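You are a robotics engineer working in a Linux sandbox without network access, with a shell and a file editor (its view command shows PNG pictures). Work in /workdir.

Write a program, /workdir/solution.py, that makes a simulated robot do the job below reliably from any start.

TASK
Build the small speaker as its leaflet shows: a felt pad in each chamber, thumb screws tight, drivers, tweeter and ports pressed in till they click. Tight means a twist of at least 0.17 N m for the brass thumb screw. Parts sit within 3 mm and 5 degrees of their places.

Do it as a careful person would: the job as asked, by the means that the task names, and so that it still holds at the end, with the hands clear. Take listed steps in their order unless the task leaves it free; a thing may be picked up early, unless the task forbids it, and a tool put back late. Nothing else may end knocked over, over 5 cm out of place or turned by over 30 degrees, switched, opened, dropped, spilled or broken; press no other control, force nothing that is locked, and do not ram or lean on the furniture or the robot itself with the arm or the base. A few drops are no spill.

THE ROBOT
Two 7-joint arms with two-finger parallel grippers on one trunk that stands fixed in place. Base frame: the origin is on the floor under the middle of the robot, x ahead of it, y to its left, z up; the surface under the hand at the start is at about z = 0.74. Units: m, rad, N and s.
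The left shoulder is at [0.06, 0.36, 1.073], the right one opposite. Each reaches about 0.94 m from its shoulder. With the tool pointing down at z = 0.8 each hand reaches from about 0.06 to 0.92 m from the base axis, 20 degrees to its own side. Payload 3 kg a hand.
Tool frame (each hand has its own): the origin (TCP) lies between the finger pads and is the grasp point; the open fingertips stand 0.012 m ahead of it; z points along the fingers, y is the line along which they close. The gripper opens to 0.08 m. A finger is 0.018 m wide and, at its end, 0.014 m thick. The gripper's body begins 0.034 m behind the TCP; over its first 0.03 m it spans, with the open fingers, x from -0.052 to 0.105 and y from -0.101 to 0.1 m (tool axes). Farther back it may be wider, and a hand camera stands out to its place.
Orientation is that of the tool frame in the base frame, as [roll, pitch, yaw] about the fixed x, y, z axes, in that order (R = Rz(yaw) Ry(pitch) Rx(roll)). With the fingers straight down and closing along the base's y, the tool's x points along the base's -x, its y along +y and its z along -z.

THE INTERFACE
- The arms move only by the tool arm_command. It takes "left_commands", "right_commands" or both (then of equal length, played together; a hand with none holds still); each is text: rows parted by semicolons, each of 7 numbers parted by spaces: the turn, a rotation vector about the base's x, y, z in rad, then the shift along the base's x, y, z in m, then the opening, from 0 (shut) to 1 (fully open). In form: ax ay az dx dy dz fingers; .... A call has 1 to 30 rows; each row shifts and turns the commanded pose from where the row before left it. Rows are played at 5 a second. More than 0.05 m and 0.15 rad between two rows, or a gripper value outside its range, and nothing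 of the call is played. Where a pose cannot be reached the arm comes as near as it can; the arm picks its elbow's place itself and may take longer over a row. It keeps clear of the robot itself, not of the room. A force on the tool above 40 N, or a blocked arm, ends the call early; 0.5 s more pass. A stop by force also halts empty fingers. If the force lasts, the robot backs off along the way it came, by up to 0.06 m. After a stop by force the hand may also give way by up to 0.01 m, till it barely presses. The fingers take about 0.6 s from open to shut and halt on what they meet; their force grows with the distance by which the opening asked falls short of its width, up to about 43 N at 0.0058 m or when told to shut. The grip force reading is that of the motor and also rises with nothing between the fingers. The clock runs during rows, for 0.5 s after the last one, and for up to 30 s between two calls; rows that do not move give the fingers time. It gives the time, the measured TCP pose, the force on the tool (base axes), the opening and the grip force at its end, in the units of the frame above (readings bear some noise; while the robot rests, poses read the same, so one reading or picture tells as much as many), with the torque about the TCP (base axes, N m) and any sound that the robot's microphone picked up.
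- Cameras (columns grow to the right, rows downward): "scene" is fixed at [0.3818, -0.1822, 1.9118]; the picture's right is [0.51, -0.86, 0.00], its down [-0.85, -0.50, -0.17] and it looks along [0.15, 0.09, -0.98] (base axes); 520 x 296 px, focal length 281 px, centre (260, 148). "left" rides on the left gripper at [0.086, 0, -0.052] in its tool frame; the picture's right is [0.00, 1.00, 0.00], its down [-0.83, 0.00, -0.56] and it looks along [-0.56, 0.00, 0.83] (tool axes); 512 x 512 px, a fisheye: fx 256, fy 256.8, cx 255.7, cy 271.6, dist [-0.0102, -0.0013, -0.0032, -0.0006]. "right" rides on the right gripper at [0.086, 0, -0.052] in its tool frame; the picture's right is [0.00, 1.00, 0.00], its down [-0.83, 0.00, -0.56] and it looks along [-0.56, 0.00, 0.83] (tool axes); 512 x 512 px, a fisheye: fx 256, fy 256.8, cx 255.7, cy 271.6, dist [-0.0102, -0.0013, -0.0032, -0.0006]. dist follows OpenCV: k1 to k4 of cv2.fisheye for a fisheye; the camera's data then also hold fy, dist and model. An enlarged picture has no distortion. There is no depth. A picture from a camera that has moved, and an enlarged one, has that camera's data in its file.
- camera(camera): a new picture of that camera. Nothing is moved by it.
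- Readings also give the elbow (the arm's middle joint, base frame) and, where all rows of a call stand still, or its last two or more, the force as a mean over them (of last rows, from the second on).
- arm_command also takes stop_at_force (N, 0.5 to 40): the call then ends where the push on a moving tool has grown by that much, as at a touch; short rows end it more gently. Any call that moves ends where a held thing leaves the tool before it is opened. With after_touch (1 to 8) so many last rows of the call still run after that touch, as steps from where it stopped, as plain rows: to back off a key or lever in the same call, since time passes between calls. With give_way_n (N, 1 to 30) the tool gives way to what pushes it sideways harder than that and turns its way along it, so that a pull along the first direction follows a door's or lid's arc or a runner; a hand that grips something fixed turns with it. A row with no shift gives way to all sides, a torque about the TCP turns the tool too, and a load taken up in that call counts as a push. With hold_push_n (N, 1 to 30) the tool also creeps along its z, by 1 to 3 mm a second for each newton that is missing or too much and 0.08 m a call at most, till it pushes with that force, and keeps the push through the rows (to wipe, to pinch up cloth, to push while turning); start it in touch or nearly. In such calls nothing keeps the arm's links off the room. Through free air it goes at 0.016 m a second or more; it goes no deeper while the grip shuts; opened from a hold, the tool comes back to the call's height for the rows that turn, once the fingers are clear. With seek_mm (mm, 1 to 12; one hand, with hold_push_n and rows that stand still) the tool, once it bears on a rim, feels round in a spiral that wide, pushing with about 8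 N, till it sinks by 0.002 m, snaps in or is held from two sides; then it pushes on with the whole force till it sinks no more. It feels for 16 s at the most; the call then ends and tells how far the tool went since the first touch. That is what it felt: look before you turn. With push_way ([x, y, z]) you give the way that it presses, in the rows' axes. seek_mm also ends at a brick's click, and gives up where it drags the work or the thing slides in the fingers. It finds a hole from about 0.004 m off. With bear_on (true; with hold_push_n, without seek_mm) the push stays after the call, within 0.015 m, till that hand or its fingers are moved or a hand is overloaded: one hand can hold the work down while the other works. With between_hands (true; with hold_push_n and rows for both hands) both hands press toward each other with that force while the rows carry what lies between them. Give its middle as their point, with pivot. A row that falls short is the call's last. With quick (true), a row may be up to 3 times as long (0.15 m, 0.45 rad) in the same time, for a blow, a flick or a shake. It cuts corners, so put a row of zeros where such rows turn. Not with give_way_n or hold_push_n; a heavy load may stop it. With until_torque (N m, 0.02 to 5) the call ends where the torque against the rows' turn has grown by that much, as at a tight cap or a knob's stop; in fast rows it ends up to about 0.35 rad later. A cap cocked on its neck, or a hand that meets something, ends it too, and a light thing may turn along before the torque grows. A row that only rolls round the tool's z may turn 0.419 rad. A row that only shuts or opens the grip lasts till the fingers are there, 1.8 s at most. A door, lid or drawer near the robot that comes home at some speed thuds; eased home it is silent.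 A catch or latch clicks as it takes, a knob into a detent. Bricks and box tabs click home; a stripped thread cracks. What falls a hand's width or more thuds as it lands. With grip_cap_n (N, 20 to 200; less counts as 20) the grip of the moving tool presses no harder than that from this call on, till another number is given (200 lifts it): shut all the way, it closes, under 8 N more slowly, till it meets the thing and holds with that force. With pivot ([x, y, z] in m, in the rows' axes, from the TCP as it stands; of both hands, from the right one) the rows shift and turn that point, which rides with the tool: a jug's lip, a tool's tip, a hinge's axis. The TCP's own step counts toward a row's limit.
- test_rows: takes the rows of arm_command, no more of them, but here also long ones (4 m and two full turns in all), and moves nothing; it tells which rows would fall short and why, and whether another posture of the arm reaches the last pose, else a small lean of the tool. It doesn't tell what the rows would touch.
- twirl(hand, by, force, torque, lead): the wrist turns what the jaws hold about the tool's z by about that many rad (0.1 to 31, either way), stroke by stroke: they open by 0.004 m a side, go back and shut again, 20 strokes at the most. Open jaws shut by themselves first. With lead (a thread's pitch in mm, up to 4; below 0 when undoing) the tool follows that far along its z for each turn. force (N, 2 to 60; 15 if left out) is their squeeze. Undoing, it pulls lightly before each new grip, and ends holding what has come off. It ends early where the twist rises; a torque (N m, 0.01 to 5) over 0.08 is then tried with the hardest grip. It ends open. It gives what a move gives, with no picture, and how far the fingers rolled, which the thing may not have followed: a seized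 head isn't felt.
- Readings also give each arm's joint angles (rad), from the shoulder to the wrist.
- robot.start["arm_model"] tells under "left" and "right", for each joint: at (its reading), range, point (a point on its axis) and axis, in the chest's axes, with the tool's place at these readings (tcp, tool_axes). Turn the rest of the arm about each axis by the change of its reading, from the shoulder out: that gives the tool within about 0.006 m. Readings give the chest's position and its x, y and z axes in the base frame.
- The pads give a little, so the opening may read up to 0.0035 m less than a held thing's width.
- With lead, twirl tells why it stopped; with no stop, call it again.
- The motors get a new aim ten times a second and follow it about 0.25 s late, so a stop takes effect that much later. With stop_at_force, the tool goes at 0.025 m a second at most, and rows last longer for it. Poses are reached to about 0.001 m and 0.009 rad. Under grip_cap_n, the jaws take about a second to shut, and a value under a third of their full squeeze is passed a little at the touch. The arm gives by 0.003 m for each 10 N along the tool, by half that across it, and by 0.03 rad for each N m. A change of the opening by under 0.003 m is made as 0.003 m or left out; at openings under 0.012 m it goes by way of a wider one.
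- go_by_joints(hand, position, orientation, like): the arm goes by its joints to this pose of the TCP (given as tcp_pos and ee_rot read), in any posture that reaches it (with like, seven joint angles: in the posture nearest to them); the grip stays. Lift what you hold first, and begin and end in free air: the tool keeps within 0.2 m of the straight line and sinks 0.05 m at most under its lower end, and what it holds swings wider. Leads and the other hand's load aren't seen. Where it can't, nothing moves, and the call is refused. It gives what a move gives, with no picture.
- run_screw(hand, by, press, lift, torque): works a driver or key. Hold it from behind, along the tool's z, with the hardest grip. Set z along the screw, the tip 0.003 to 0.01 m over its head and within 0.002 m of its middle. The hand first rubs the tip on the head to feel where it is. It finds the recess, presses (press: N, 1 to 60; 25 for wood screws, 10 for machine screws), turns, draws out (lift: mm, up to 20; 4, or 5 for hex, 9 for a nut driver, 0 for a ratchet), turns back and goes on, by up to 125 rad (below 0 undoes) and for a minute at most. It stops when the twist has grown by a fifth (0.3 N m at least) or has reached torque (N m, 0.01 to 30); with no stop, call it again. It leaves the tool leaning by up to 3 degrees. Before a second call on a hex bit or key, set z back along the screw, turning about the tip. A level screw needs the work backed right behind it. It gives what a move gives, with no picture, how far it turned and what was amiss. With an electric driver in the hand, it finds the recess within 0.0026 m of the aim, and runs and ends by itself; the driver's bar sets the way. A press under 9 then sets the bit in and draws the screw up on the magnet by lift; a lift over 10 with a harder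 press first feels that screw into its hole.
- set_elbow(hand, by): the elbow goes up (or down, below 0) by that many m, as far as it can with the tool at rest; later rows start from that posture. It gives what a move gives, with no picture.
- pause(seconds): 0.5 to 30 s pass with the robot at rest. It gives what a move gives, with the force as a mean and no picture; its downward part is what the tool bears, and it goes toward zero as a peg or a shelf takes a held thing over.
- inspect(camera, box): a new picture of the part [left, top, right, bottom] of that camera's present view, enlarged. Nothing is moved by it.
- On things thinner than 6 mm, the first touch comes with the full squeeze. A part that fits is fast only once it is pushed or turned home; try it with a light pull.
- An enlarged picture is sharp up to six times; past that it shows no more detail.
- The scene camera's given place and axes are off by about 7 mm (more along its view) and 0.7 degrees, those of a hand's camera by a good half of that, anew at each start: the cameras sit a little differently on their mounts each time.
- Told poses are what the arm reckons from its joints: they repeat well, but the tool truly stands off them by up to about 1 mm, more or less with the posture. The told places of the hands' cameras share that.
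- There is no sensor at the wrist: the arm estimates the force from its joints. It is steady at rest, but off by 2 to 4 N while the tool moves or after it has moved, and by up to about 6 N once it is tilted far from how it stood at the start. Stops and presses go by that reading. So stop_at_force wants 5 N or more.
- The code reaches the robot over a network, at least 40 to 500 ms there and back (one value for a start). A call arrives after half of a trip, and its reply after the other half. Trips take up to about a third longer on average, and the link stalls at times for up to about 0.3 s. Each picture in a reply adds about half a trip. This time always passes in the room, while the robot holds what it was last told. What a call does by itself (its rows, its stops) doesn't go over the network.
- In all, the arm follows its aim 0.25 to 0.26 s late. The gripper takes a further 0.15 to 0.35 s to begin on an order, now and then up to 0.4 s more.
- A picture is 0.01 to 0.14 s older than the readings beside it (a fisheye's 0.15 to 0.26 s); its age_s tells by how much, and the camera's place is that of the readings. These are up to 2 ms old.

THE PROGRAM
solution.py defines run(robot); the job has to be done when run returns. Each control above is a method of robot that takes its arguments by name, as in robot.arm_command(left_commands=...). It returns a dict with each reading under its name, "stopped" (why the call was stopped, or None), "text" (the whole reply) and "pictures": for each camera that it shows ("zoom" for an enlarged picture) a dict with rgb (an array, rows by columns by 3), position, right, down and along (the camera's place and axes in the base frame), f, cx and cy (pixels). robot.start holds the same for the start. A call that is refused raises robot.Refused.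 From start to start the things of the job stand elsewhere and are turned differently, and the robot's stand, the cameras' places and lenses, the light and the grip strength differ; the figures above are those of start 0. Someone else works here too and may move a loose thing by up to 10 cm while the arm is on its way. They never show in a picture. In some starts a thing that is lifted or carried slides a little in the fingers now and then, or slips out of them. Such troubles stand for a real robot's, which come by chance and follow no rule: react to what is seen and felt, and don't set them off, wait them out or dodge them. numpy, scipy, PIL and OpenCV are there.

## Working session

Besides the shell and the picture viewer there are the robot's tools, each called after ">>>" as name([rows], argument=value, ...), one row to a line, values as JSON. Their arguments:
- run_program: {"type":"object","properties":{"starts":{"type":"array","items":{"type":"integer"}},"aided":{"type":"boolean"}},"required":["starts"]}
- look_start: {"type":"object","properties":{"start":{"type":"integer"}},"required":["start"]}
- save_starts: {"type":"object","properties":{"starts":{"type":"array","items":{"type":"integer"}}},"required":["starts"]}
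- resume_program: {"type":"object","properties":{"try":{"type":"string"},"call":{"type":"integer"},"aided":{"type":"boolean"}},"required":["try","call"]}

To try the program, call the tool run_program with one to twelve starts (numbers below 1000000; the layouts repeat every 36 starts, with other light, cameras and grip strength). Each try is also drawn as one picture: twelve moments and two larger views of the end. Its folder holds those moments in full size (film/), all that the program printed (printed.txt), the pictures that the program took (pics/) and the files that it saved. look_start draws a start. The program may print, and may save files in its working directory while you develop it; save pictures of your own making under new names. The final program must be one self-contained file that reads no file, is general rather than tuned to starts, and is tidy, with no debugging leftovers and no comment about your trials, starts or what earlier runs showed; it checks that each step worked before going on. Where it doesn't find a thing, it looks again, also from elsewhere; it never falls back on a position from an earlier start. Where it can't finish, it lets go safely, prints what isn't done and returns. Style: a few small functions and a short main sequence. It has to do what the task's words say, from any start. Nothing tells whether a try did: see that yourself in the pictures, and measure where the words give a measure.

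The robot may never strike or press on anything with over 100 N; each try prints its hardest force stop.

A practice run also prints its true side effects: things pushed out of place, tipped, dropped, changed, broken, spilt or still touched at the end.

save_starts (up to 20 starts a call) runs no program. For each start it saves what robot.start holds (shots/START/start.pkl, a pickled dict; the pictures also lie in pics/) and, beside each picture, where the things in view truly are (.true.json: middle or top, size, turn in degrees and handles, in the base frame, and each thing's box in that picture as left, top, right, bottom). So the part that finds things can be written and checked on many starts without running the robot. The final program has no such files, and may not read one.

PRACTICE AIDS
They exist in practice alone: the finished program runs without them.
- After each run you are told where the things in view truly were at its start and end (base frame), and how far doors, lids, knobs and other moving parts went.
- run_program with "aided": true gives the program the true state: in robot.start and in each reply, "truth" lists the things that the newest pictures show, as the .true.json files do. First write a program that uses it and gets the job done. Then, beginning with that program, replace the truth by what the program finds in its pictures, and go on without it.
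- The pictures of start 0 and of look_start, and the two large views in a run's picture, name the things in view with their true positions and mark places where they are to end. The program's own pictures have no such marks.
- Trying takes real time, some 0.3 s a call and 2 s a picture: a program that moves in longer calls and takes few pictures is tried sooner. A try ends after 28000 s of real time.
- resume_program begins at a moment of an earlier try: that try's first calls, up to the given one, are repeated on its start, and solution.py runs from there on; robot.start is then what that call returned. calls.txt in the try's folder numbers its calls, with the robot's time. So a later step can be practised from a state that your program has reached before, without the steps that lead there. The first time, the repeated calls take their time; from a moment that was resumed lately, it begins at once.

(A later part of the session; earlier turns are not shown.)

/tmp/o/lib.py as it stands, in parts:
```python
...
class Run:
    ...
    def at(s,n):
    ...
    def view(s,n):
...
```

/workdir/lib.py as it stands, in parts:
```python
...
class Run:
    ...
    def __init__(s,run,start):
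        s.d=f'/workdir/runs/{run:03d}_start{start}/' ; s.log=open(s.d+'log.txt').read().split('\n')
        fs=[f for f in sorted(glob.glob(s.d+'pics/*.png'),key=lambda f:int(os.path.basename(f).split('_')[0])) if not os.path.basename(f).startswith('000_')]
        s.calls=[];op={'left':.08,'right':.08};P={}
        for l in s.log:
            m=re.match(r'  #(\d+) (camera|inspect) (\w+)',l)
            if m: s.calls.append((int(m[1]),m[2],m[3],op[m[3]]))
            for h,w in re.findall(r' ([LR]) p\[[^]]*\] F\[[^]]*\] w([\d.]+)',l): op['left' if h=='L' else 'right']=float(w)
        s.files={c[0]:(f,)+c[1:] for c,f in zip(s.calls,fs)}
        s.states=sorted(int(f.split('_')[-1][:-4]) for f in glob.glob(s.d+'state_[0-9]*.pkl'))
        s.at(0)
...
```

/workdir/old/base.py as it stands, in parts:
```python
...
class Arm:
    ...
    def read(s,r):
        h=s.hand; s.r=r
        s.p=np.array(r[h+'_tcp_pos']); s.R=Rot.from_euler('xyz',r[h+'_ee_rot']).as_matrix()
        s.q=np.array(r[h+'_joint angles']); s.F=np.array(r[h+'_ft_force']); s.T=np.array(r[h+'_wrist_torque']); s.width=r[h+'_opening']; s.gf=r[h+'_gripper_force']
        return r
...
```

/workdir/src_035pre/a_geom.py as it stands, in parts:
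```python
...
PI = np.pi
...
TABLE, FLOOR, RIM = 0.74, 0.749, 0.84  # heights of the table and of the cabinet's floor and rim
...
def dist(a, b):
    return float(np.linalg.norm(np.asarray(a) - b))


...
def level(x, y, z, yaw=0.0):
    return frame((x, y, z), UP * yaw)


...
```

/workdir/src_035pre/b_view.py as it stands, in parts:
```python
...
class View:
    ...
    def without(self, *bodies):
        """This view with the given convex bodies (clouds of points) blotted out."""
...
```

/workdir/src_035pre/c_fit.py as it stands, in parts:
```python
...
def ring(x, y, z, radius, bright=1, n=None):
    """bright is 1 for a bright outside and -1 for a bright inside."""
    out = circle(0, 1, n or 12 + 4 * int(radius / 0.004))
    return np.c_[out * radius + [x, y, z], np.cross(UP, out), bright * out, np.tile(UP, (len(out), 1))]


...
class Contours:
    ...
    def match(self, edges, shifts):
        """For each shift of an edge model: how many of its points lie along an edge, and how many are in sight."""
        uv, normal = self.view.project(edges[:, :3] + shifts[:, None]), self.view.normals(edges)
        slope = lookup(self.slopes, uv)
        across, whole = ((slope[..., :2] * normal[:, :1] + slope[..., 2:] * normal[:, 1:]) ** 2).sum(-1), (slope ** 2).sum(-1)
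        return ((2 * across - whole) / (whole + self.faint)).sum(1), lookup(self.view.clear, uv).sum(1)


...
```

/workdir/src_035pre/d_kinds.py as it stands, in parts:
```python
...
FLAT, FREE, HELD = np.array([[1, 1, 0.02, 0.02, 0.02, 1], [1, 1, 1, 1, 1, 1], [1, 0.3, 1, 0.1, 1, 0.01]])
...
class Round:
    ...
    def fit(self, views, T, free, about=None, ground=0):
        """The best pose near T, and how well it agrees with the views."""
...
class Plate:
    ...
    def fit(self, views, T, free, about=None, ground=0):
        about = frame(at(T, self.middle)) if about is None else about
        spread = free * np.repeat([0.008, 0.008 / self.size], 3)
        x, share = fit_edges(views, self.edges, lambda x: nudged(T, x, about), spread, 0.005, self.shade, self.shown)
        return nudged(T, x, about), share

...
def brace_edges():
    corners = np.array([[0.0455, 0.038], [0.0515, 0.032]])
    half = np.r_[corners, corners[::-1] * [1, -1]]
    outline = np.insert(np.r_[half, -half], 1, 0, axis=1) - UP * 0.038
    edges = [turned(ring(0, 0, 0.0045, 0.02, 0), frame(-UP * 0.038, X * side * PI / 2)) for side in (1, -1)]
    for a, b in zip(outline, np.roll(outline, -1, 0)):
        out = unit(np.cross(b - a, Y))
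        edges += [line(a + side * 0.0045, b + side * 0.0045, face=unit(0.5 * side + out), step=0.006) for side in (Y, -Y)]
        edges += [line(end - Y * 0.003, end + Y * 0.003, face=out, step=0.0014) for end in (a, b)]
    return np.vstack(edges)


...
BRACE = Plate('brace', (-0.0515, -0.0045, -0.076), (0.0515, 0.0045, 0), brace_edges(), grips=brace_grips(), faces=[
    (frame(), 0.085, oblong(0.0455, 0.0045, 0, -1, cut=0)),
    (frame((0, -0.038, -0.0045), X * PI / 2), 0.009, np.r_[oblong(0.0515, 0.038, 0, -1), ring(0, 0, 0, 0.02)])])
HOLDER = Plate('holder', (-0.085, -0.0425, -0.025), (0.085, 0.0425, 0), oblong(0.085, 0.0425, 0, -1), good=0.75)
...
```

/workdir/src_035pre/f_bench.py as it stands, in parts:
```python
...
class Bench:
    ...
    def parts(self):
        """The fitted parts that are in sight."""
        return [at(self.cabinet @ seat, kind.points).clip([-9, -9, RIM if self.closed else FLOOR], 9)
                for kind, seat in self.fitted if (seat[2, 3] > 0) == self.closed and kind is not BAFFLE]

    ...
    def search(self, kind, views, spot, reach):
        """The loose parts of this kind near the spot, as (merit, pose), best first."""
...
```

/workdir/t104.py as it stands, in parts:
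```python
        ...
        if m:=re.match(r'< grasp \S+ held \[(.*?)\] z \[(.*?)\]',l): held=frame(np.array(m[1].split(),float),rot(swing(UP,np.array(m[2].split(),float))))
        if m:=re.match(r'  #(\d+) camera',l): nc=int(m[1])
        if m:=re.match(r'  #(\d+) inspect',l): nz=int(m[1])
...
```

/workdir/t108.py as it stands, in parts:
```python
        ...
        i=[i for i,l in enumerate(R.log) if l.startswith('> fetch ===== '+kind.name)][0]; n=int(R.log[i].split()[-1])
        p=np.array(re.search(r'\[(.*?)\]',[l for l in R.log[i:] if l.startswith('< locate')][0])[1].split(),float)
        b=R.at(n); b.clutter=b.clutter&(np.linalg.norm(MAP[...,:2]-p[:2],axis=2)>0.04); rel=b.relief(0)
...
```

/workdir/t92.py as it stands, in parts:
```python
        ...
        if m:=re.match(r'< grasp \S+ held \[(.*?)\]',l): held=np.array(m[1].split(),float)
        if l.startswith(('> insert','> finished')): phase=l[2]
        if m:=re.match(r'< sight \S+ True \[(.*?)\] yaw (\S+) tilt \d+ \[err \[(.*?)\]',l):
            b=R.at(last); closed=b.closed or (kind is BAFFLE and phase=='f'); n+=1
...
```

```bash
cd /workdir && cat src/c_fit.py src/f_bench.py
```

```text
# ---------------------------------------------------------------- flat things, by their edges
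# An edge model has one row for each point: its place, the way the edge runs, the way to its bright
# side (zero if either side may be), and the normal of a face that must be in sight for it to show.

RED = np.eye(12)[8]  # added to a row, it asks for a red surface there instead of an edge


def line(a, b, bright=(0, 0, 0), face=UP, step=0.004):
    run = np.subtract(b, a)
    n = max(2, int(np.linalg.norm(run) / step))
    return np.c_[a + np.outer((np.arange(n) + 0.5) / n, run), np.tile(np.r_[unit(run), bright, face], (n, 1))]


def ring(x, y, z, radius, bright=1, n=None):
    """bright is 1 for a bright outside and -1 for a bright inside."""
    out = circle(0, 1, n or 12 + 4 * int(radius / 0.004))
    return np.c_[out * radius + [x, y, z], np.cross(UP, out), bright * out, np.tile(UP, (len(out), 1))]


def oblong(hx, hy, z, bright, cut=0.003, wall=0, step=0.004):
    """wall is -1 for the edge of a wall that faces inward."""
    sides = []
    for out, h, half in ((X, hx, Y * (hy - cut)), (Y, hy, X * (hx - cut))):
        for way in (out, -out):
            middle = way * h + UP * z
            sides.append(line(middle - half, middle + half, way * bright, way * wall if wall else UP, step))
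    return np.vstack(sides)


def turned(edges, T):
    return np.c_[at(T, edges[:, :3]), (edges[:, 3:].reshape(-1, 3) @ T[:3, :3].T).reshape(-1, 9)]


def edge_hits(view, edges, reach, shade):
    """Looks for each edge within reach: which are in sight, which are found, where, their normals, and how many face the view."""
    points, run, bright, face = np.split(edges, 4, axis=1)
    uv, normal = view.project(points), view.normals(edges)
    across = np.cross(run, unit(view.eye - points))
    across = np.where(bright.any(1)[:, None], bright, unit(across))
    scale = (normal * (view.project(points + 1e-3 * across) - uv)).sum(1) * 1e3
    normal *= np.sign(scale)[:, None]
    steps = np.linspace(-1, 1, 25)
    s = steps * np.maximum(reach * np.abs(scale), 1.5)[:, None]
    P, d = uv[:, None] + s[..., None] * normal[:, None], 0.7 * normal[:, None]
    rise = lookup(view.shade[shade], P + d) - lookup(view.shade[shade], P - d)
    rise = np.where(bright.any(1)[:, None], rise, np.abs(rise))
    i, k = np.arange(len(uv)), np.argmax(rise * (1 - 0.3 * steps ** 2), 1)
    weight = np.clip(rise - 0.7 * rise[i, k, None], 0, None) * (np.abs(s - s[i, k, None]) < 2)
    offset = (weight * s).sum(1) / np.maximum(weight.sum(1), 1e-9)
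    facing = (face * unit(view.eye - points)).sum(1) > 0.12
    seen = facing & (lookup(view.clear, uv[None])[0] > 0.99)
    return seen, seen & (rise[i, k] > 5) & (k > 0) & (k < 24), uv + offset[:, None] * normal, normal, facing.sum()


def fit_edges(views, edges, place, spread, reach, shade='light', shown=0.6):
    """Fits the numbers x of the pose place(x), each likely within its spread of 0.

    Returns x and the share of the edges in sight that were found where the fit puts them.
    At least the share shown of the edges counts as in sight."""
    x, spread = np.zeros(len(spread)), np.array(spread)
    if not views:
        return x, 0
    for reach in np.geomspace(reach, 0.0015, 4):
        placed = turned(edges, place(x))
        hits = [edge_hits(v, placed, reach, shade) for v in views]

        def misses(x):
            points = at(place(x), edges[:, :3])
            return np.concatenate([((v.project(points[ok]) - uv[ok]) * n[ok]).sum(1) for v, (_, ok, uv, n, _) in zip(views, hits)])

        soft = max(0.4, reach * 300)
        x = least_squares(lambda x: np.r_[soft * np.arctan(misses(x) / soft), 0.3 * x / spread], x, x_scale=spread, max_nfev=12).x
    return x, (np.abs(misses(x)) < 1).sum() / max(sum(hit[0].sum() for hit in hits), shown * hits[0][4], 20)


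def sweep(views, edges, plane, half, yaws, shade, step=0.002):
    """The poses on a level plane where the edges match the views best."""
    r = int(np.hypot(*edges[:, :2].T).max() / step) + 1
    points = grid(plane, np.add(half, r * step), step)
    evidence, total = np.zeros(points.shape), 1e-6
    for view in views:
        image, (signs, clear) = view.sample(view.shade[shade], points), view.signs(points)
        slope = np.dstack([cv2.Sobel(image, -1, 1, 0), cv2.Sobel(image, -1, 0, 1)])
        weight = (cv2.erode(clear, np.ones((3, 3))) * view.worth(points))[..., None]
        evidence += weight * np.dstack([slope / (np.linalg.norm(slope, axis=2)[..., None] + 60), signs['red'] + 1])
        total = total + weight
    evidence, points = cv2.GaussianBlur((evidence / total).astype(np.float32), (0, 0), 1), points[r:-r, r:-r]
    best, best_yaw = np.zeros(points.shape[:2], np.float32), 0
    for yaw in yaws:
        placed, stencil = turned(edges, level(0, 0, 0, yaw)), np.zeros((2 * r + 1, 2 * r + 1, 3), np.float32)
        np.add.at(stencil, tuple((placed[:, 1::-1] / step + r).round().astype(int).T), placed[:, 6:9])
        score = cv2.matchTemplate(evidence, stencil, cv2.TM_CCORR)
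        best, best_yaw = np.maximum(score, best), np.where(score > best, yaw, best_yaw)
    return [frame(points[i], plane[:3, :3] @ rot(UP * best_yaw[i])) for i in peaks(best, 5, 5)]


# ---------------------------------------------------------------- round things, by their outlines

def looks(stuff, points, eye, up):
    """How a piece looks from the eye. Polished metal is grey where it mirrors the ceiling, and anything elsewhere."""
    yield stuff, points
    if stuff == 'mirror':
        ray = unit(points - eye)
        normal = unit(points * [1, 1, 0]) if np.ptp(points[:, 2]) else -np.sign(ray * UP)
        slant = (ray * normal).sum(1, keepdims=True)
        if (lit := (slant[:, 0] < 0) & ((ray - 2 * slant * normal) @ up > 0.2)).any():
            yield 'grey', points[lit]


class Patch:
    """What one view shows round a point, as a small picture without distortion. The ground hides what is below it."""
    HALF = 80

    def __init__(self, view, point, half, ground=0):
        T, self.ground = along(point, point - view.eye), [-9, -9, ground]
        self.signs, _ = view.signs(grid(T, half, half / self.HALF))
        self.eye, self.axes, self.focal = view.eye, T[:3, :3], dist(point, view.eye) * self.HALF / half

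    def paint(self, pieces, T):
        """A mask for each stuff of the pieces, which are listed from tail to head."""
        eye = at(inv(T), self.eye)
        labels, stuffs = np.zeros((2 * self.HALF + 1,) * 2, np.uint8), [None]
        for piece in sorted(pieces, key=lambda piece: -abs(piece[1][:, 2].mean() - eye[2])):
            for stuff, points in looks(*piece, eye, T[2, :3]):
                c = (np.maximum(at(T, points), self.ground) - self.eye) @ self.axes
                hull = cv2.convexHull((16 * (c[:, :2] / c[:, 2:] * self.focal + self.HALF)).astype(np.int32))
                stuffs += [stuff] * (stuff not in stuffs)
                cv2.fillConvexPoly(labels, hull, stuffs.index(stuff), shift=4)
        return {stuff: labels == k for k, stuff in enumerate(stuffs) if stuff in self.signs}, labels

    def score(self, pieces, T):
        return sum(self.signs[stuff][mask].sum() for stuff, mask in self.paint(pieces, T)[0].items())

    def tally(self, pieces, T):
        """Pixels that agree with the pose less those that do not (in a band round it, too), those in sight, and all."""
        masks, labels = self.paint(pieces, T)
        band = (cv2.dilate(labels, np.ones((15, 15))) > 0) & (labels == 0)
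        signs = np.concatenate([self.signs[stuff][mask] for stuff, mask in masks.items()])
        spill = np.max([self.signs[stuff][band] for stuff in masks], 0).clip(0)
        return signs.sum() - spill.sum(), np.count_nonzero(signs), len(signs)


class Contours:
    """The edges in a view, blurred by so many pixels; those fainter than given count little."""

    def __init__(self, view, blur, faint):
        tint, self.view, self.faint = cv2.GaussianBlur(view.tint[..., ::2].copy(), (0, 0), blur), view, faint
        self.slopes = np.dstack([cv2.Sobel(tint, -1, 1, 0), cv2.Sobel(tint, -1, 0, 1)]) * view.clear[..., None]

    def match(self, edges, shifts):
        """For each shift of an edge model: how many of its points lie along an edge, and how many are in sight."""
        uv, normal = self.view.project(edges[:, :3] + shifts[:, None]), self.view.normals(edges)
        slope = lookup(self.slopes, uv)
        across, whole = ((slope[..., :2] * normal[:, :1] + slope[..., 2:] * normal[:, 1:]) ** 2).sum(-1), (slope ** 2).sum(-1)
        return ((2 * across - whole) / (whole + self.faint)).sum(1), lookup(self.view.clear, uv).sum(1)


def trace(views, outline, T, half=0.003):
    """The pose level with T whose outline best follows the edges in the views, and how well it does."""
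    shifts = grid(frame(), half, 0.0006).reshape(-1, 3)
    matches = [Contours(view, 0.7, 0.15).match(outline(T, view.eye), shifts) for view in views]
    hits, seen = np.sum(matches + [np.zeros((2, len(shifts)))], 0)
    merits = hits / (seen + 35) - 10 * np.linalg.norm(shifts, axis=1)
    return shifted(T, shifts[merits.argmax()]), merits.max()


def slide(view, outline, T, about):
    """Tries all the ways in which a part at T can have slid between the jaws of the tool at about.

    Returns the pose whose outline best follows the edges in the view, and how well it does."""
    contours, full = Contours(view, 2.5, 0.022), len(outline(T, view.eye))

    def merits(shifts, turn):
        hits, seen = contours.match(outline(nudged(T, np.r_[0, 0, 0, 0, turn, 0], about), view.eye), shifts @ about[:3, :3].T)
        return 1.6 * hits / (seen + 0.3 * full) - 4.9 * np.linalg.norm(shifts[:, ::2], axis=1) - 0.125 * abs(turn)

    shift, turn = -Y * (inv(about) @ T)[1, 3], 0
    for far, aside, wide, n, m in ((0.012, 0.0024, 0.73, 25, 29), (0.0015, 0.0008, 0.05, 10, 7)):
        steps, turns = np.linspace(-far, far, n), turn + np.linspace(-wide, wide, m)
        shifts = shift + np.array(list(product(steps, np.linspace(-aside, aside, 5), steps)))
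        table = np.array([merits(shifts, turn) for turn in turns])
        i, j = np.unravel_index(table.argmax(), table.shape)
        turn, shift = turns[i], shifts[j]
    return nudged(T, np.r_[shift, 0, turn, 0], about), table.max()


def climb(score, steps):
    """Pattern search for the numbers with the best score; the steps are halved after each round."""
    x = np.zeros(len(steps))
    best = score(x)
    for size in 0.5 ** np.arange(4):
        moves = [sign * size * step for step in np.diag(steps) if step.any() for sign in (1, -1)]
        for _ in range(12):
            start = x
            for move in moves:
                if (tried := score(x + move)) > best:
                    x, best = x + move, tried
            if x is start:
                break
    return x


# ---------------------------------------------------------------- the bench

CELL = 0.002
MAP = grid(level(0.65, 0, TABLE), (0.55, 0.74), CELL)


def cells(points):
    return np.clip(((points[..., :2] - MAP[0, 0, :2]) / CELL).round(), 0, np.array(MAP.shape[1::-1]) - 1).astype(np.int32)


def under(relief, points):
    return relief[tuple(np.moveaxis(cells(points), -1, 0)[::-1])]


def lift(relief, points):
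    """By how much the points would have to rise to clear the relief."""
    return (under(relief, points) - points[..., 2]).max(-1)


def widened(relief, margin):
    return cv2.dilate(relief, np.ones((2 * round(margin / CELL) + 1,) * 2))


def easel(T):
    """The boxes that enclose a leaflet which leans back from its foot at T."""
    depths = np.r_[0:0.02:0.004, 0.02:0.06:0.01, 0.06:0.13:0.02, 0.2]
    return [box for a, b in zip(depths, depths[1:]) for box in tiles(T, (-0.212, -b, 0), (0.212, -a, min(2.05 * b, 0.28)))]


class Bench:
    """What is known about the table and the things on it."""

    def __init__(self, arms):
        self.arms, self.views = arms, []
        self.cabinet, self.closed = None, False  # closed tells that the baffle is on
        self.low, self.high = np.array([0.25, -0.55]), np.array([1.0, 0.5])  # the part of the table in use
        self.clutter, self.foreign = np.zeros((2,) + MAP.shape[:2], bool)  # foreign marks the things of the next kit
        self.blocks = []  # (top frame, half size) of low blocks that things may lie on
        self.tall = []  # boxes round the leaflets
        self.leads = {}  # for each kind, poses where loose parts were seen
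        self.fitted = []  # (kind, seat)
        self.in_vain = []  # (name, place) where a hand did not get the part that seemed to lie there

    def other(self, arm):
        return self.arms[arm is self.arms[0]]

    def bodies(self):
        """All known things as convex clouds; small loose parts count as clutter."""
        bodies = list(self.tall)
        for T, (x, y) in self.blocks:
            bodies += tiles(T, (-x, -y, TABLE - T[2, 3]), (x, y, 0))
        for kind in (BRACE, BAFFLE):
            for T in self.leads.get(kind, []):
                bodies += kind.bodies(T)
        return bodies + self.speaker()

    def speaker(self):
        if self.cabinet is None:
            return []
        bodies = tiles(self.cabinet, CABINET.low, (0.16, 0.07, 0 if self.closed else FLOOR - RIM))
        for side in (1, -1):
            bodies += tiles(self.cabinet, (-0.16, 0.0613 * side - 0.0087, -0.1), (0.16, 0.0613 * side + 0.0087, 0))
            bodies += tiles(self.cabinet, (0.1513 * side - 0.0087, -0.07, -0.1), (0.1513 * side + 0.0087, 0.07, 0))
        return bodies + self.parts()

    def parts(self):
        """The fitted parts that are in sight."""
        return [at(self.cabinet @ seat, kind.points).clip([-9, -9, RIM if self.closed else FLOOR], 9)
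                for kind, seat in self.fitted if (seat[2, 3] > 0) == self.closed and kind is not BAFFLE]

    def front(self):
        """The baffle as it looks now: fitted parts cover the edges of their holes, and black ones show against the wood."""
        front = copy(BAFFLE)
        for kind, seat in self.fitted:
            if seat[2, 3] > 0:
                radius = kind.points[:, 0].max()
                front.edges = front.edges[np.linalg.norm(front.edges[:, :2] - seat[:2, 3], axis=1) > radius]
                for z, side in ((0, 1), (seat[2, 3], -1)) if kind in (DRIVER, PORT) else ():
                    rim = ring(*seat[:2, 3], z, radius)
                    front.edges = np.r_[front.edges, np.c_[rim[:, :9], side * rim[:, 6:9]]]
        return front

    def relief(self, margin):
        """The height of all that stands on the table, widened by the margin."""
        relief = np.full(self.clutter.shape, TABLE, np.float32)
        for body in sorted(self.bodies(), key=lambda body: body[:, 2].max()):
            cv2.fillConvexPoly(relief, cv2.convexHull(cells(body)), body[:, 2].max())
        relief[self.clutter & (relief < TABLE + 0.001)] = TABLE + 0.04
        relief[MAP[..., 1] < self.low[1]] = 2
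        return widened(relief, margin)

    def masked(self, views, ground=TABLE, height=0.0):
        """The views without the leaflets, the fitted parts and all else that stands higher than this over the ground."""
        bodies = [body.clip([-9, -9, ground], 9) for body in self.bodies() if body[:, 2].max() > ground + height + 0.004]
        return [view.without(*bodies, *self.tall, *self.parts()) for view in views]

    def see_clutter(self, views):
        """Marks what does not look like bare table in any view that shows it."""
        seen, bare = np.zeros((2,) + self.clutter.shape, bool)
        for view in self.masked(views):
            signs, clear = view.signs(MAP + UP * 0.008, blur=30)
            shown = (clear > 0) & (unit(view.eye - MAP)[..., 2] > 0.6)
            seen, bare = seen | shown, bare | shown & (np.max(list(signs.values()), 0) < 0)
        odd = cv2.morphologyEx((seen & ~bare).astype(np.uint8), cv2.MORPH_OPEN, np.ones((3, 3)))
        self.clutter = np.where(seen, odd > 0, self.clutter)

    def mark(self, kind, T, clutter):
        """Notes whether the place of the part at T counts as clutter."""
        self.clutter[np.linalg.norm(MAP[..., :2] - at(T, kind.middle)[:2], axis=2) < min(kind.size, 0.04) + 0.006] = clutter

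    def single_out(self, kind, T, views):
        """Notes the clutter round the part at T, which is to be gripped."""
        self.see_clutter([view.without(at(T, 1.25 * (kind.points - kind.middle) + kind.middle)) for view in views])
        self.mark(kind, T, False)

    def see_edges(self):
        """Finds the table's near edge, and its right edge, where a wall stands."""
        x, y = MAP[0, :, 0], MAP[:, 0, 1]
        off_x = self.clutter[(y > -0.45) & (y < 0.4)].mean(0) > 0.6
        off_y = self.clutter[:, (x > 0.4) & (x < 0.85)].mean(1) > 0.6
        self.low = np.array([x[off_x & (x < 0.4)].max(initial=0.2), y[off_y & (y < -0.45)].max(initial=-0.66)])

    def tops(self):
        """The low things that a part may lie on, as (top frame, half size)."""
        return self.blocks + [(T, BAFFLE.high[:2]) for T in self.leads.get(BAFFLE, [])]

    def grounds(self, spot, reach):
        """The level places within reach of the spot that a part may lie on, as (frame, half size)."""
        low, high = np.maximum(spot[:2] - reach, self.low + 0.01), np.minimum(spot[:2] + reach, self.high)
        tops = self.tops()
        if self.cabinet is not None:
            tops += [(shifted(self.cabinet, UP * z), CABINET.high[:2]) for z in ((0,) if self.closed else (0, -0.015))]
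        table = [(level(*(low + high) / 2, TABLE), (high - low) / 2)] if (high - low > 0.02).all() else []
        return table + [(T, half) for T, half in tops if (np.abs(at(inv(T), spot)[:2]) < np.add(half, reach)).all()]

    def search(self, kind, views, spot, reach):
        """The loose parts of this kind near the spot, as (merit, pose), best first."""
        found, handicap = [], lambda T: 0.15 * self.failures(kind, T)
        for plane, half in self.grounds(spot, reach):
            ground = plane[2, 3]
            shown = self.masked(views, ground, 0.4 * kind.length)
            for merit, T in find(kind, shown, plane, half, handicap)[:6]:
                near = best_views(shown, at(T, kind.middle))
                askew, better = kind.fit(near, T, FREE, ground=ground)
                merit, T = max((merit, T), (better - 0.12 - handicap(askew), askew), key=lambda fit: fit[0])
                T, sharp = trace(near, kind.outline, T) if isinstance(kind, Round) else (T, 0)
                found.append((merit + sharp / 2 - self.doubt(kind, T, spot, ground), T))
        return distinct(kind, found)

    def failures(self, kind, T):
        return sum(name == kind.name and dist(at(T, kind.middle), place) < 0.015 for name, place in self.in_vain)

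    def doubt(self, kind, T, expected, ground):
        """How much speaks against a loose part lying at T. The empty holes in the baffle look much like parts."""
        floor = TABLE if ground > RIM - 0.02 or (kind is SCREW and T[2, 2] > 0.9) else ground  # it may stand in a hole
        point, sunk = at(T, kind.middle), max(floor - 0.004 - at(T, kind.points)[:, 2].min(), 0)
        outside = (point[:2] < self.low + 0.008).any() or (point[:2] > self.high).any() or under(self.foreign, point)
        on_top = (point[2] > RIM - 0.02) * (0.1 if kind in (SCREW, BRACE, BAFFLE) else 0.2)
        buried = kind is BRACE and any((np.abs(at(inv(top), point) + UP) < (*half, 1)).all() for top, half in self.tops())
        return on_top - 0.06 * (dist(point, expected) < 0.012) + 30 * sunk + outside + buried

    def free_spots(self):
        """Places on the table with room for a hand all round, that both arms reach."""
        room = cv2.distanceTransform((self.relief(0) < TABLE + 0.001).astype(np.uint8), cv2.DIST_L2, 3) * CELL
        spots = grid(level(0.54, 0, TABLE), (0.12, 0.32), 0.02).reshape(-1, 3)
        merit = np.minimum(under(room, spots), 0.12) - lift(self.relief(0.1), spots[:, None]) - 0.1 * np.abs(spots[:, 1])
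        return spots[np.argsort(-merit)]
```

```bash
cd /workdir && cat > t114.py <<'E'
from lib import *
import re
def braces(rw):
    src=open('src/d_kinds.py').read().replace('0.0045, 0.02, 0)',f'0.0045, {rw}, 0)').replace('ring(0, 0, 0, 0.02)',f'ring(0, 0, 0, {rw})')
    g=dict(globals()); exec(src,g); return g['BRACE']
new=braces(0.0218); old=(BRACE.edges,BRACE.faces)
for s in [int(a) for a in sys.argv[1:]]:
    R=Run(32,s); L=R.log
    i=[k for k,l in enumerate(L) if l.startswith('> fetch ===== brace (2')][0]; n0=int(L[i].split()[-1])
    cams=[c[0] for c in R.calls if c[0]>n0]
    j=[k for k,l in enumerate(L) if k>i and l.startswith('< locate')][0]
    last=[int(m[1]) for l in L[i:j] if (m:=re.match(r'  #(\d+) camera',l))][-3:]
    out=[]
    for e,f in (old,(new.edges,new.faces)):
        BRACE.edges,BRACE.faces=e,f
        b=R.at(n0); T0=b.leads[BRACE].pop(0); r=b.search(BRACE,[R.view(n) for n in last],at(T0,BRACE.middle),0.13)
        o=f"{r[0][0]:.2f} {r[0][1][:3,3].round(4)} | {r[1][0]:.2f}"
        # hover
        ks=[k for k,l in enumerate(L) if 'fit hover brace' in l][:2]
        for k in ks:
            n=[int(m[1]) for l in L[:k] if (m:=re.match(r'  #(\d+) (camera|inspect)',l))][-1]
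            b=R.at(n); cab=[re.search(r'True \[(.*?)\] yaw (\S+)',l) for l in L[:k] if l.startswith('< sight')][-1]
            b.cabinet=level(*np.array(cab[1].split(),float),np.radians(float(cab[2])))
            sx=float([l for l in L[:k] if l.startswith('> finished')][-1].split('[')[1].split()[0]); T=b.cabinet@level(sx,0,-0.015,PI/2)
            seen,m=BRACE.fit([R.view(n).without(*b.parts())],T,FLAT*[0.01,1,1,1,1,1],about=T,ground=RIM); o+=f" hov {m:.2f} {dist(seen[:3,3],T[:3,3])*1000:.1f}"
        out.append(o)
    print(s,'  ==>  '.join(out),flush=True)
E
(python t114.py 30 31 32 33 35 > a.txt 2>&1 &  python t114.py 39 40 42 44 55 > b.txt 2>&1; wait); cat a.txt b.txt
```

```text
30 0.77 [0.5714 0.2483 0.8248] | 0.48 hov 0.51 0.8 hov 0.41 0.5  ==>  0.81 [0.5716 0.2482 0.8247] | 0.48 hov 0.51 0.8 hov 0.41 0.5
31 0.77 [0.5868 0.2827 0.8248] | 0.56 hov 0.44 0.6 hov 0.59 0.5  ==>  0.79 [0.5869 0.2828 0.8249] | 0.56 hov 0.44 0.6 hov 0.59 0.5
32 0.81 [0.5167 0.3337 0.825 ] | 0.60 hov 0.51 0.2 hov 0.62 0.7  ==>  0.85 [0.5167 0.3337 0.8249] | 0.60 hov 0.51 0.2 hov 0.62 0.7
33 0.78 [0.4351 0.293  0.8251] | 0.34 hov 0.41 1.3 hov 0.55 0.4  ==>  0.84 [0.4351 0.293  0.8252] | 0.40 hov 0.41 1.3 hov 0.55 0.4
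35 0.80 [0.557  0.2809 0.8248] | 0.47 hov 0.42 0.2 hov 0.56 0.9  ==>  0.83 [0.557  0.2809 0.8248] | 0.45 hov 0.42 0.2 hov 0.56 0.9
39 0.73 [0.4946 0.3685 0.8252] | 0.39 hov 0.62 1.0 hov 0.55 0.9  ==>  0.86 [0.4946 0.3685 0.8254] | 0.39 hov 0.62 1.0 hov 0.55 0.9
40 0.86 [0.5532 0.3262 0.825 ] | 0.52 hov 0.59 1.2 hov 0.60 0.4  ==>  0.90 [0.5532 0.3262 0.8251] | 0.53 hov 0.59 1.2 hov 0.60 0.4
42 0.79 [0.5857 0.3381 0.8249] | 0.43 hov 0.58 0.8 hov 0.58 0.8  ==>  0.82 [0.5857 0.3381 0.8249] | 0.47 hov 0.58 0.8 hov 0.58 0.8
44 0.76 [0.4661 0.3202 0.8253] | 0.52 hov 0.62 0.8 hov 0.40 1.1  ==>  0.81 [0.4661 0.3201 0.8254] | 0.52 hov 0.62 0.8 hov 0.40 1.1
55 0.82 [0.6018 0.3549 0.8249] | 0.58 hov 0.59 0.6 hov 0.56 1.0  ==>  0.91 [0.6018 0.3549 0.8249] | 0.58 hov 0.59 0.6 hov 0.56 1.0
```

```bash
cd /workdir && cat src/e_arm.py src/g_move.py
```

```text
# ---------------------------------------------------------------- the arms

STILL = [np.zeros(6)] * 2
PUSH_DOWN = dict(hold_push_n=8, push_way=[0, 0, -1])


@lru_cache(None)
def hand(jaws):
    """Points on a hand with its jaws this far open, one cloud for each convex piece, fingers first."""
    finger = (((-0.009, 0, -0.006), (0.009, 0.014, 0.012)), ((-0.011, 0.005, -0.02), (0.011, 0.02, -0.006)),
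              ((-0.012, 0.012, -0.034), (0.012, 0.026, -0.02)))
    return [(block(low, high, 0.005) + Y * jaws / 2) * [1, side, 1] for low, high in finger for side in (1, -1)] + [
        block((-0.022, -0.102, -0.05), (0.022, 0.102, -0.034)), block((-0.034, -0.102, -0.1), (0.034, 0.102, -0.05), 0.012),
        block((-0.054, -0.018, -0.1), (-0.03, 0.018, -0.046)), block((0.02, -0.018, -0.1), (0.075, 0.018, -0.06)),
        block((0.073, -0.018, -0.09), (0.11, 0.018, -0.038)),
        np.vstack([circle(z, 0.085, 48) for z in np.linspace(-0.1, -0.3, 9)])]


@lru_cache(None)
def whole_hand(jaws):
    return np.vstack(hand(jaws))


class Chain:
    """The joints of one arm."""
    REST = np.array([0, 0.2, 0, 1.9, 0, 1.0, -0.8])
    PULL = np.array([0.05, 0.05, 0.4, 0.05, 0.15, 0.05, 0.01])

    def __init__(self, start, side):
        model = start['arm_model'][side]
        chest = frame(start['chest position'], np.array(start['chest axes']).T)
        self.zero = np.array(model['at'])
        self.points, self.axes = at(chest, model['point']), unit(np.array(model['axis']) @ chest[:3, :3].T)
        self.tcp = chest @ frame(model['tcp'], np.array(model['tool_axes']).T)
        self.low, self.high = (np.array(model['range']) + [0.12, -0.12]).T
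        self.low[3], self.low[6], self.high[6] = 0.65, self.low[6] + 0.28, self.high[6] - 0.28

    def forward(self, q):
        T, points, axes = np.eye(4), [], []
        for point, axis, turn in zip(self.points, self.axes, q - self.zero):
            points.append(at(T, point))
            axes.append(T[:3, :3] @ axis)
            R = rot(axis * turn)
            T = T @ frame(point - R @ point, R)
        return T @ self.tcp, np.array(points), np.array(axes)

    def stretch(self, goal):
        """The distance from the shoulder to the wrist."""
        x, y, z = at(inv(goal), self.points[0])
        return np.hypot(np.hypot(x, y) - 0.088, z + 0.207)

    def step(self, q, goal, tidy=False):
        """One step of the joints towards the goal, and by how much they missed it.

        It is the least step, as the arm takes it; a tidy one also draws the elbow up and inward."""
        T, points, axes = self.forward(q)
        miss = np.r_[goal[:3, 3] - T[:3, 3], 0.3 * rotvec(goal[:3, :3] @ T[:3, :3].T)]
        J = np.r_[np.cross(axes, T[:3, 3] - points).T, 0.3 * axes.T]
        back = J.T @ np.linalg.inv(J @ J.T + 1e-4 * np.eye(6))
        outward = points[3, 1] - np.clip(points[3, 1], -0.3, 0.3)
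        wish = self.PULL * (self.REST - q) - 12 * outward * np.cross(axes, points[3] - points)[:, 1] * (np.arange(7) < 3)
        dq = back @ miss + tidy * (np.eye(7) - back @ J) @ wish
        return q + dq / max(1, np.abs(dq).max() / 0.4), np.linalg.norm(miss)

    def track(self, q, goal):
        """The posture into which the arm drifts on a straight way to a near goal."""
        for _ in range(4):
            q, _ = self.step(q, goal)
        return q

    def posture(self, goal):
        """The usual posture for a tool pose, and whether that is within easy reach."""
        q = self.REST.copy()
        q[0] = heading(goal[:3, 3] - self.points[0]) * self.axes[0, 2]
        T, _, axes = self.forward(q)
        q[6] += rotvec(goal[:3, :3] @ T[:3, :3].T @ rot(swing(goal[:3, 2], T[:3, 2]))) @ axes[6]
        for k in range(30):
            q, miss = self.step(q, goal, tidy=k < 24)
            q[6] = self.REST[6] + wrap(q[6] - self.REST[6])
            q[:6] = np.clip(q, self.low, self.high)[:6]
        return q, miss < 5e-4 and self.low[6] < q[6] < self.high[6]

    def limbs(self, q):
        """Middles of balls of 0.06 m radius that make up the elbow and the forearm."""
        _, points, axes = self.forward(q)
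        elbow, wrist = points[3], points[5]
        return np.array([elbow + 0.06 * axes[3], elbow - 0.06 * axes[3], wrist, wrist + 0.07 * axes[5],
                         (elbow + 2 * wrist) / 3 + 0.06 * axes[5]])

    def sound(self, q):
        """Whether no joint is at its end, and the upper arm is not twisted over."""
        return abs(q[2]) < 1.2 and (self.low - 0.1 < q).all() and (q < self.high + 0.1).all()

    def turning(self, q, start, goal):
        """The tool's orientation at each share of the way, rolling the way that the wrist can."""
        way = [self.forward(step)[0][:3, :3] for step in np.linspace(q, self.posture(goal)[0], 12)]
        rolled = sum(rotvec(a.T @ b)[2] for a, b in zip(way, way[1:]))
        lean = swing(start[:3, 2], goal[:3, 2])
        roll = rolled + wrap(rotvec((rot(lean) @ start[:3, :3]).T @ goal[:3, :3])[2] - rolled)
        return lambda share: rot(share * lean) @ start[:3, :3] @ rot(UP * share * roll), abs(roll) + np.linalg.norm(lean)


class Arm:
    """One arm. load is the kind of part that it holds, and held that part's pose in the tool's frame."""

    def __init__(self, robot, side):
        self.robot, self.side, self.chain, self.camera = robot, side, Chain(robot.start, side), Camera()
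        self.home = tool((0.32, 0.4 if side == 'left' else -0.4, 1.3), PI)
        self.jaws, self.width, self.loose = 0.08, 0, 0.08  # openings: as asked, on the load, and to let it go
        self.load, self.held, self.let_go_at = None, None, None
        self.note(robot.start)
        self.lens = View(robot.start['pictures'][side], self.camera)
        self.perch = inv(self.T) @ self.lens.told

    def note(self, reply, aim=None):
        """Takes in a reply. aim is the pose that was asked for; it counts if the tool got there."""
        p, euler, self.q, self.opening = (np.array(reply[f'{self.side}_{name}'])
                                          for name in ('tcp_pos', 'ee_rot', 'joint angles', 'opening'))
        self.p = p = p + self.camera.offset
        self.T = frame(p, Rotation.from_euler('xyz', euler).as_matrix())
        self.stopped, self.text = reply['stopped'], reply['text']
        self.off = np.inf if aim is None or self.stopped else max(dist(aim[:3, 3], p), 0.07 * dist(aim[:3, :3], self.T[:3, :3]))
        self.aim = aim if self.off < 0.003 else self.T

    def call(self, control, aim=None, **arguments):
        try:
            self.note(getattr(self.robot, control)(**arguments), aim)
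            if self.load and self.jaws + 0.002 < self.opening < self.width - 0.008:  # the jaws may still be shutting
                self.note(self.robot.pause(seconds=1))
        except self.robot.Refused as why:
            raise Mishap(f'the {self.side} arm refused: {why}')
        if self.load and self.opening < self.jaws + 0.002:
            raise Mishap(f'the {self.drop().name} slipped out')
        if self.load and self.opening < self.width - 0.008:
            self.width = float(self.opening)
            raise Mishap(f'the {self.load.name} has shifted in the fingers')

    def drop(self):
        """Notes that the load is no longer held, and where it was."""
        kind, self.load, self.let_go_at = self.load, None, self.T @ self.held
        return kind

    def play(self, steps, aim=None, **options):
        rows = ';'.join(' '.join(f'{v:.6f}' for v in (*step, np.clip(self.jaws / 0.08, 0, 1))) for step in steps)
        self.call('arm_command', aim, **{self.side + '_commands': rows}, **options)

    def follow(self, poses, pace=0.035, **options):
        """Moves the tool straight from pose to pose."""
        rows = []
        for a, b in zip([self.aim] + poses, poses):
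            step = np.r_[rotvec(b[:3, :3] @ a[:3, :3].T), b[:3, 3] - a[:3, 3]]
            n = int(max(np.linalg.norm(step[3:]) / pace, np.linalg.norm(step[:3]) / 0.14)) + 1
            rows += [(step / n, frame(a[:3, 3] + step[3:] * k / n, rot(step[:3] * k / n) @ a[:3, :3])) for k in range(1, n + 1)]
        for k in range(0, len(rows), 29):
            steps, aims = zip(*rows[k:k + 29])
            self.play([*steps, np.zeros(6)], aims[-1], **options)
            if self.off > 0.02:
                break

    def move(self, *poses):
        """A move through free air, which has to arrive."""
        self.follow(list(poses))
        if 0.003 <= self.off < 0.02:
            self.follow([poses[-1]])
        if self.off > 0.006:
            raise Mishap(f'the {self.side} arm fell short')

    def feel(self, goal, force=8):
        """A slow move that ends at a touch."""
        self.follow([goal], pace=0.003, stop_at_force=force)

    def set_jaws(self, width):
        self.jaws = width
        self.play(STILL, self.aim)

    def grasp(self, kind, T, grip):
        """Shuts the jaws on the part at T, on felt only part of the way. A grip of width 0 takes any width."""
        self.set_jaws(0.6 * (grip.width or grip.jaws - 0.009) if kind is FELT else 0)
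        least = max(self.jaws + 0.002, (grip.width - 0.005) * (kind is not FELT))
        if not least < self.opening < (grip.width or 0.07) + 0.003:
            self.set_jaws(grip.jaws)
            raise Mishap(f'the grip on the {kind.name} failed')
        self.load, self.held, self.width = kind, inv(self.T) @ T, float(self.opening)
        self.loose = min((grip.width or grip.jaws) + 0.01, 0.08)

    def release(self, more=0.0):
        self.drop()
        self.set_jaws(min(self.loose + more, 0.08))
        if self.opening < self.jaws - 0.004:  # the fingers would stay wedged in what stopped them
            self.set_jaws(float(self.opening) - 0.004)

    def go_by_joints(self, posture):
        """Turns the joints straight to the posture, in steps so small that the way is known."""
        for q in np.linspace(self.q, posture, int(np.abs(posture - self.q).max() / 0.6) + 2)[1:]:
            T = self.chain.forward(q)[0]
            self.call('go_by_joints', hand=self.side, like=q.tolist(), position=T[:3, 3].tolist(),
                      orientation=Rotation.from_matrix(T[:3, :3]).as_euler('xyz').tolist())
            if self.stopped:
                raise Mishap(f'the {self.side} arm was stopped')

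    def shape(self):
        """Points on the hand and its load, in the tool's frame."""
        jaws = self.width if self.load else max(self.jaws, float(self.opening))
        return np.vstack([whole_hand(round(jaws, 3))] + ([at(self.held, self.load.points)] if self.load else []))

    def picture(self, control, name, **arguments):
        """A new view, with the hand blotted out."""
        time.sleep(0.3)
        view = View(getattr(self.robot, control)(camera=self.side, **arguments)['pictures'][name], self.camera)
        if name == self.side:
            view.clear[415:] = 0
        return view.without(*(at(self.T, piece) for piece in hand(round(float(self.opening), 3))[:6]))

    def look(self):
        """A new view, with the load blotted out too."""
        return self.picture('camera', self.side).without(*(self.load.bodies(self.T @ self.held) if self.load else []))

    def zoom(self, kind, T):
        """A view of the part at T, enlarged if it is a small one."""
        if isinstance(kind, (Plate, Soft)):
            return self.picture('camera', self.side)
        self.lens.told = shifted(self.T, -self.camera.offset) @ self.perch
        self.lens.settle()
        uv = self.lens.project(at(T, kind.middle) + (kind.size * 1.3 + 0.01) * np.r_[np.eye(3), -np.eye(3)])
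        middle, half = uv.mean(0), max(np.ptp(uv, axis=0).max() / 2, 42)
        return self.picture('inspect', 'zoom', box=np.clip(np.r_[middle - half, middle + half], 0, 512).astype(int).tolist())

    def check_load(self, ground=0):
        """Sees how the part now sits in the fingers, and tells whether it was made out. The ground hides what is below it."""
        kind, T = self.load, self.T @ self.held
        T, merit = kind.in_hand(self.zoom(kind, T), T, self.T, ground)
        if merit > 0.55:
            self.held = inv(self.T) @ T
        return merit > 0.55 or kind is FELT  # felt has room to spare in its chamber


# ---------------------------------------------------------------- choosing poses and getting there

def options(bench, arm, poses, shapes, costs, slack=0.0, margin=0.003):
    """Yields (cost, index, pose) for the poses that the arm can take, cheapest first.

    shapes gives the points that must stay clear for each pose; to that end it may be raised by up to slack."""
    tight, roomy, ranked = bench.relief(margin), bench.relief(margin + 0.01), []
    for i, (T, shape, cost) in enumerate(zip(poses, shapes, costs)):
        lean, stretch = angle(T[:3, 2], -UP), arm.chain.stretch(T)
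        if lean < 1.1 and stretch < 0.718 and dist(at(T, -UP * 0.1), bench.other(arm).home[:3, 3]) > 0.42:
            points = at(T, shape)
            rise = max(lift(tight, points) + 0.0015, 0)
            cost += 2 * lean + 20 * max(stretch - 0.635, 0) + 0.5 * abs(T[1, 3] - arm.home[1, 3]) + 30 * rise
            cost += 0.6 * (lift(roomy, points) > rise + 0.002) + 0.15 * T[0, 0]
            ranked += [(cost, i, shifted(T, UP * rise))] if rise <= slack else []
    return (option for option in sorted(ranked, key=lambda option: option[:2]) if reaches(arm, option[2], tight, 0.05))


def elbow_room(arm, q, relief):
    """How far, up to 0.085 m, the middles of the elbow and the forearm keep from everything in this posture."""
    rooms = np.linspace(0, 0.085, 18)
    points = arm.chain.limbs(q)[:, None] + rooms[:, None, None, None] * np.r_[np.eye(3), -np.eye(3)]
    return rooms[lift(relief, points).max(1) < 0].max(initial=0)


def reaches(arm, T, relief, back):
    """Whether the arm can take this pose, and the one so far back from it."""
    postures = (arm.chain.posture(pose) for pose in (T, backed(T, back)))
    return all(easy and elbow_room(arm, q, relief) > 0.08 for q, easy in postures)


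def drift(arm, q, poses, relief):
    """The postures that the arm takes from q on through the poses, as long as they are good or getting better."""
    least, postures = elbow_room(arm, q, relief) - 0.003, []
    for T in poses:
        q, least = arm.chain.track(q, T), min(least + 0.001, 0.073)
        if not arm.chain.sound(q) or elbow_room(arm, q, relief) < least:
            break
        postures.append(q)
    return postures


def cheapest(choices, what):
    """choices pairs each arm with its options. Returns the arm, the index and the pose of the best."""
    firsts = [(cost, arm, i, T) for arm, ranked in choices for cost, i, T in islice(ranked, 1)]
    if not firsts:
        raise Mishap(f'no hand gets to {what}')
    return min(firsts, key=lambda first: first[0])[1:]


def route(bench, arm, goal):
    """Corners of the way to the goal. It avoids tall things; with a load, also the speaker and the table's edge."""
    ends, tall = (arm.aim[:2, 3], goal[:2, 3]), bench.relief(0.12)
    if bench.cabinet is None or dist(*ends) < 0.05:
        return np.array(ends)
    ring = at(bench.cabinet, [(x, y, 0) for x in (-0.21, -0.1, 0, 0.1, 0.21) for y in (-0.12, 0, 0.12) if y or abs(x) > 0.2])
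    small = arm.load is not None and arm.load is not BAFFLE

    def cost(corners):
        way = np.vstack([np.linspace(a, b, int(dist(a, b) / 0.01) + 2) for a, b in zip(corners, corners[1:])])
        inside = (np.abs(at(inv(bench.cabinet), np.insert(way, 2, 0, axis=1))[:, :2]) < (0.19, 0.1)).all(1)
        far = np.abs(np.linalg.norm(way - arm.chain.points[0, :2], axis=1) - 0.53) > 0.23
        return (1 + 20 * (far | (under(tall, way) > 0.92)) + 5 * small * (inside | (way[:, 0] < bench.low[0] + 0.09))).sum()

    return min((np.array([ends[0], *via, ends[1]]) for n in range(3) for via in product(ring[:, :2], repeat=n)), key=cost)


def turn_about(bench, arm, q, start, goal):
    """A way by the joints from the posture q at start to the usual one at or over the goal, all of it clear.

    Returns the pose to go to first and that posture, or None."""
    bare, roomy, shape = bench.relief(0), bench.relief(0.015), arm.shape()
    least = min(0.068, elbow_room(arm, q, bare))
    for off_wall in (0, 0.06):
        first = q
        for up in np.arange(0, 0.28, 0.03):
            raised, above = (shifted(T, (0, off_wall, up)) for T in (start, goal))
            first, (usual, easy) = arm.chain.track(first, raised), arm.chain.posture(above)
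            if elbow_room(arm, first, bare) < least:
                break
            if easy and all(elbow_room(arm, step, bare) >= least and lift(roomy, at(arm.chain.forward(step)[0], shape)) < -0.01
                            for step in np.linspace(first, usual, 16)[1:]):
                return raised, usual
    return None


def glide(bench, arm, poses, then):
    """Follows the poses. If there, or in the poses that are then to come, the arm would drift into a bad posture,
    it is put into its usual one where that helps most."""
    relief = bench.relief(0)
    onward = lambda q, ahead: drift(arm, q, [*ahead, *then], relief)

    def changes(postures):
        """Ways to go by the joints from before pose n to pose m, which is the same one or the last."""
        ways, usual = [], lru_cache(None)(lambda m: arm.chain.posture(poses[m]))
        ends = lru_cache(None)(lambda m: m + len(onward(usual(m)[0], poses[m:])) if usual(m)[1] else 0)
        for n, q in enumerate((postures or [arm.q])[:len(poses) - 1], 1):
            crowded = dist(poses[n][:3, 3], bench.other(arm).p) < 0.25
            ways += [(-ends(m), m > n, crowded, dist(usual(m)[0], q), n, m, q) for m in {n, len(poses) - 1} if ends(m) > len(postures) + 1]
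        return ((n, m, *way) for *_, n, m, q in sorted(ways) if (way := turn_about(bench, arm, q, poses[n - 1], poses[m])))

    while len(postures := onward(arm.q, poses)) < len(poses) + len(then) and (change := next(changes(postures), None)):
        n, m, raised, usual = change
        arm.move(*poses[:n], raised)
        arm.go_by_joints(usual)
        poses = poses[m:]
    rooms = [elbow_room(arm, q, relief) for q in accumulate([*poses, *then], arm.chain.track, initial=arm.q)]
    if min(rooms) < min(0.058, rooms[0]):
        raise Mishap(f'the {arm.side} elbow has no room')
    arm.move(*poses)


def travel(bench, arm, goal, then=(), alone=True):
    """Takes the hand to the goal over all that is in the way; a load is carried low."""
    if alone:
        park(bench, bench.other(arm))
    corners = route(bench, arm, goal)
    lengths = np.r_[0, np.cumsum(np.linalg.norm(np.diff(corners, axis=0), axis=1) + 1e-6)]
    orientation, turn = arm.chain.turning(arm.q, arm.aim, goal)
    shares = np.linspace(0, 1, int(max(lengths[-1] / 0.028, turn / 0.13)) + 2)
    poses = [frame([*(np.interp(s * lengths[-1], lengths, c) for c in corners.T), 0], orientation(s)) for s in shares]
    relief, shape = np.clip(bench.relief(0.025), TABLE + (0.045 if arm.load else 0.11), 1.02), arm.shape()
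    heights = np.array([lift(relief, at(T, shape)) + 0.015 for T in poses])
    heights = np.max([heights, np.r_[heights[1:], 0], np.r_[0, heights[:-1]]], 0)
    heights = np.maximum(heights, arm.aim[2, 3] + (goal[2, 3] - arm.aim[2, 3]) * (shares ** 4 if arm.load else shares))
    heights = np.minimum(np.maximum.accumulate(heights), np.maximum.accumulate(heights[::-1])[::-1])
    off_wall = [max(bench.low[1] + 0.015 - at(T, shape)[:, 1].min(), 0) for T in poses]
    poses = [shifted(T, (0, y, z)) for T, y, z in zip(poses, off_wall, heights)]
    leg = lambda T, to: [frame(p, T[:3, :3]) for p in np.linspace(T[:3, 3], to[:3, 3], int(dist(T, to) / 0.034) + 2)]
    glide(bench, arm, leg(arm.aim, poses[0])[1:-1] + poses + leg(goal, poses[-1])[-2::-1], then)


def park(bench, arm):
    """Takes the hand out of the other's way; by the joints, if the straight way fails."""
    if dist(arm.p, arm.home[:3, 3]) > 0.02:
        try:
            travel(bench, arm, arm.home, alone=False)
        except Mishap:
            if not (way := turn_about(bench, arm, arm.q, arm.aim, arm.home)):
                raise
            arm.follow([way[0]])
            arm.go_by_joints(way[1])
```

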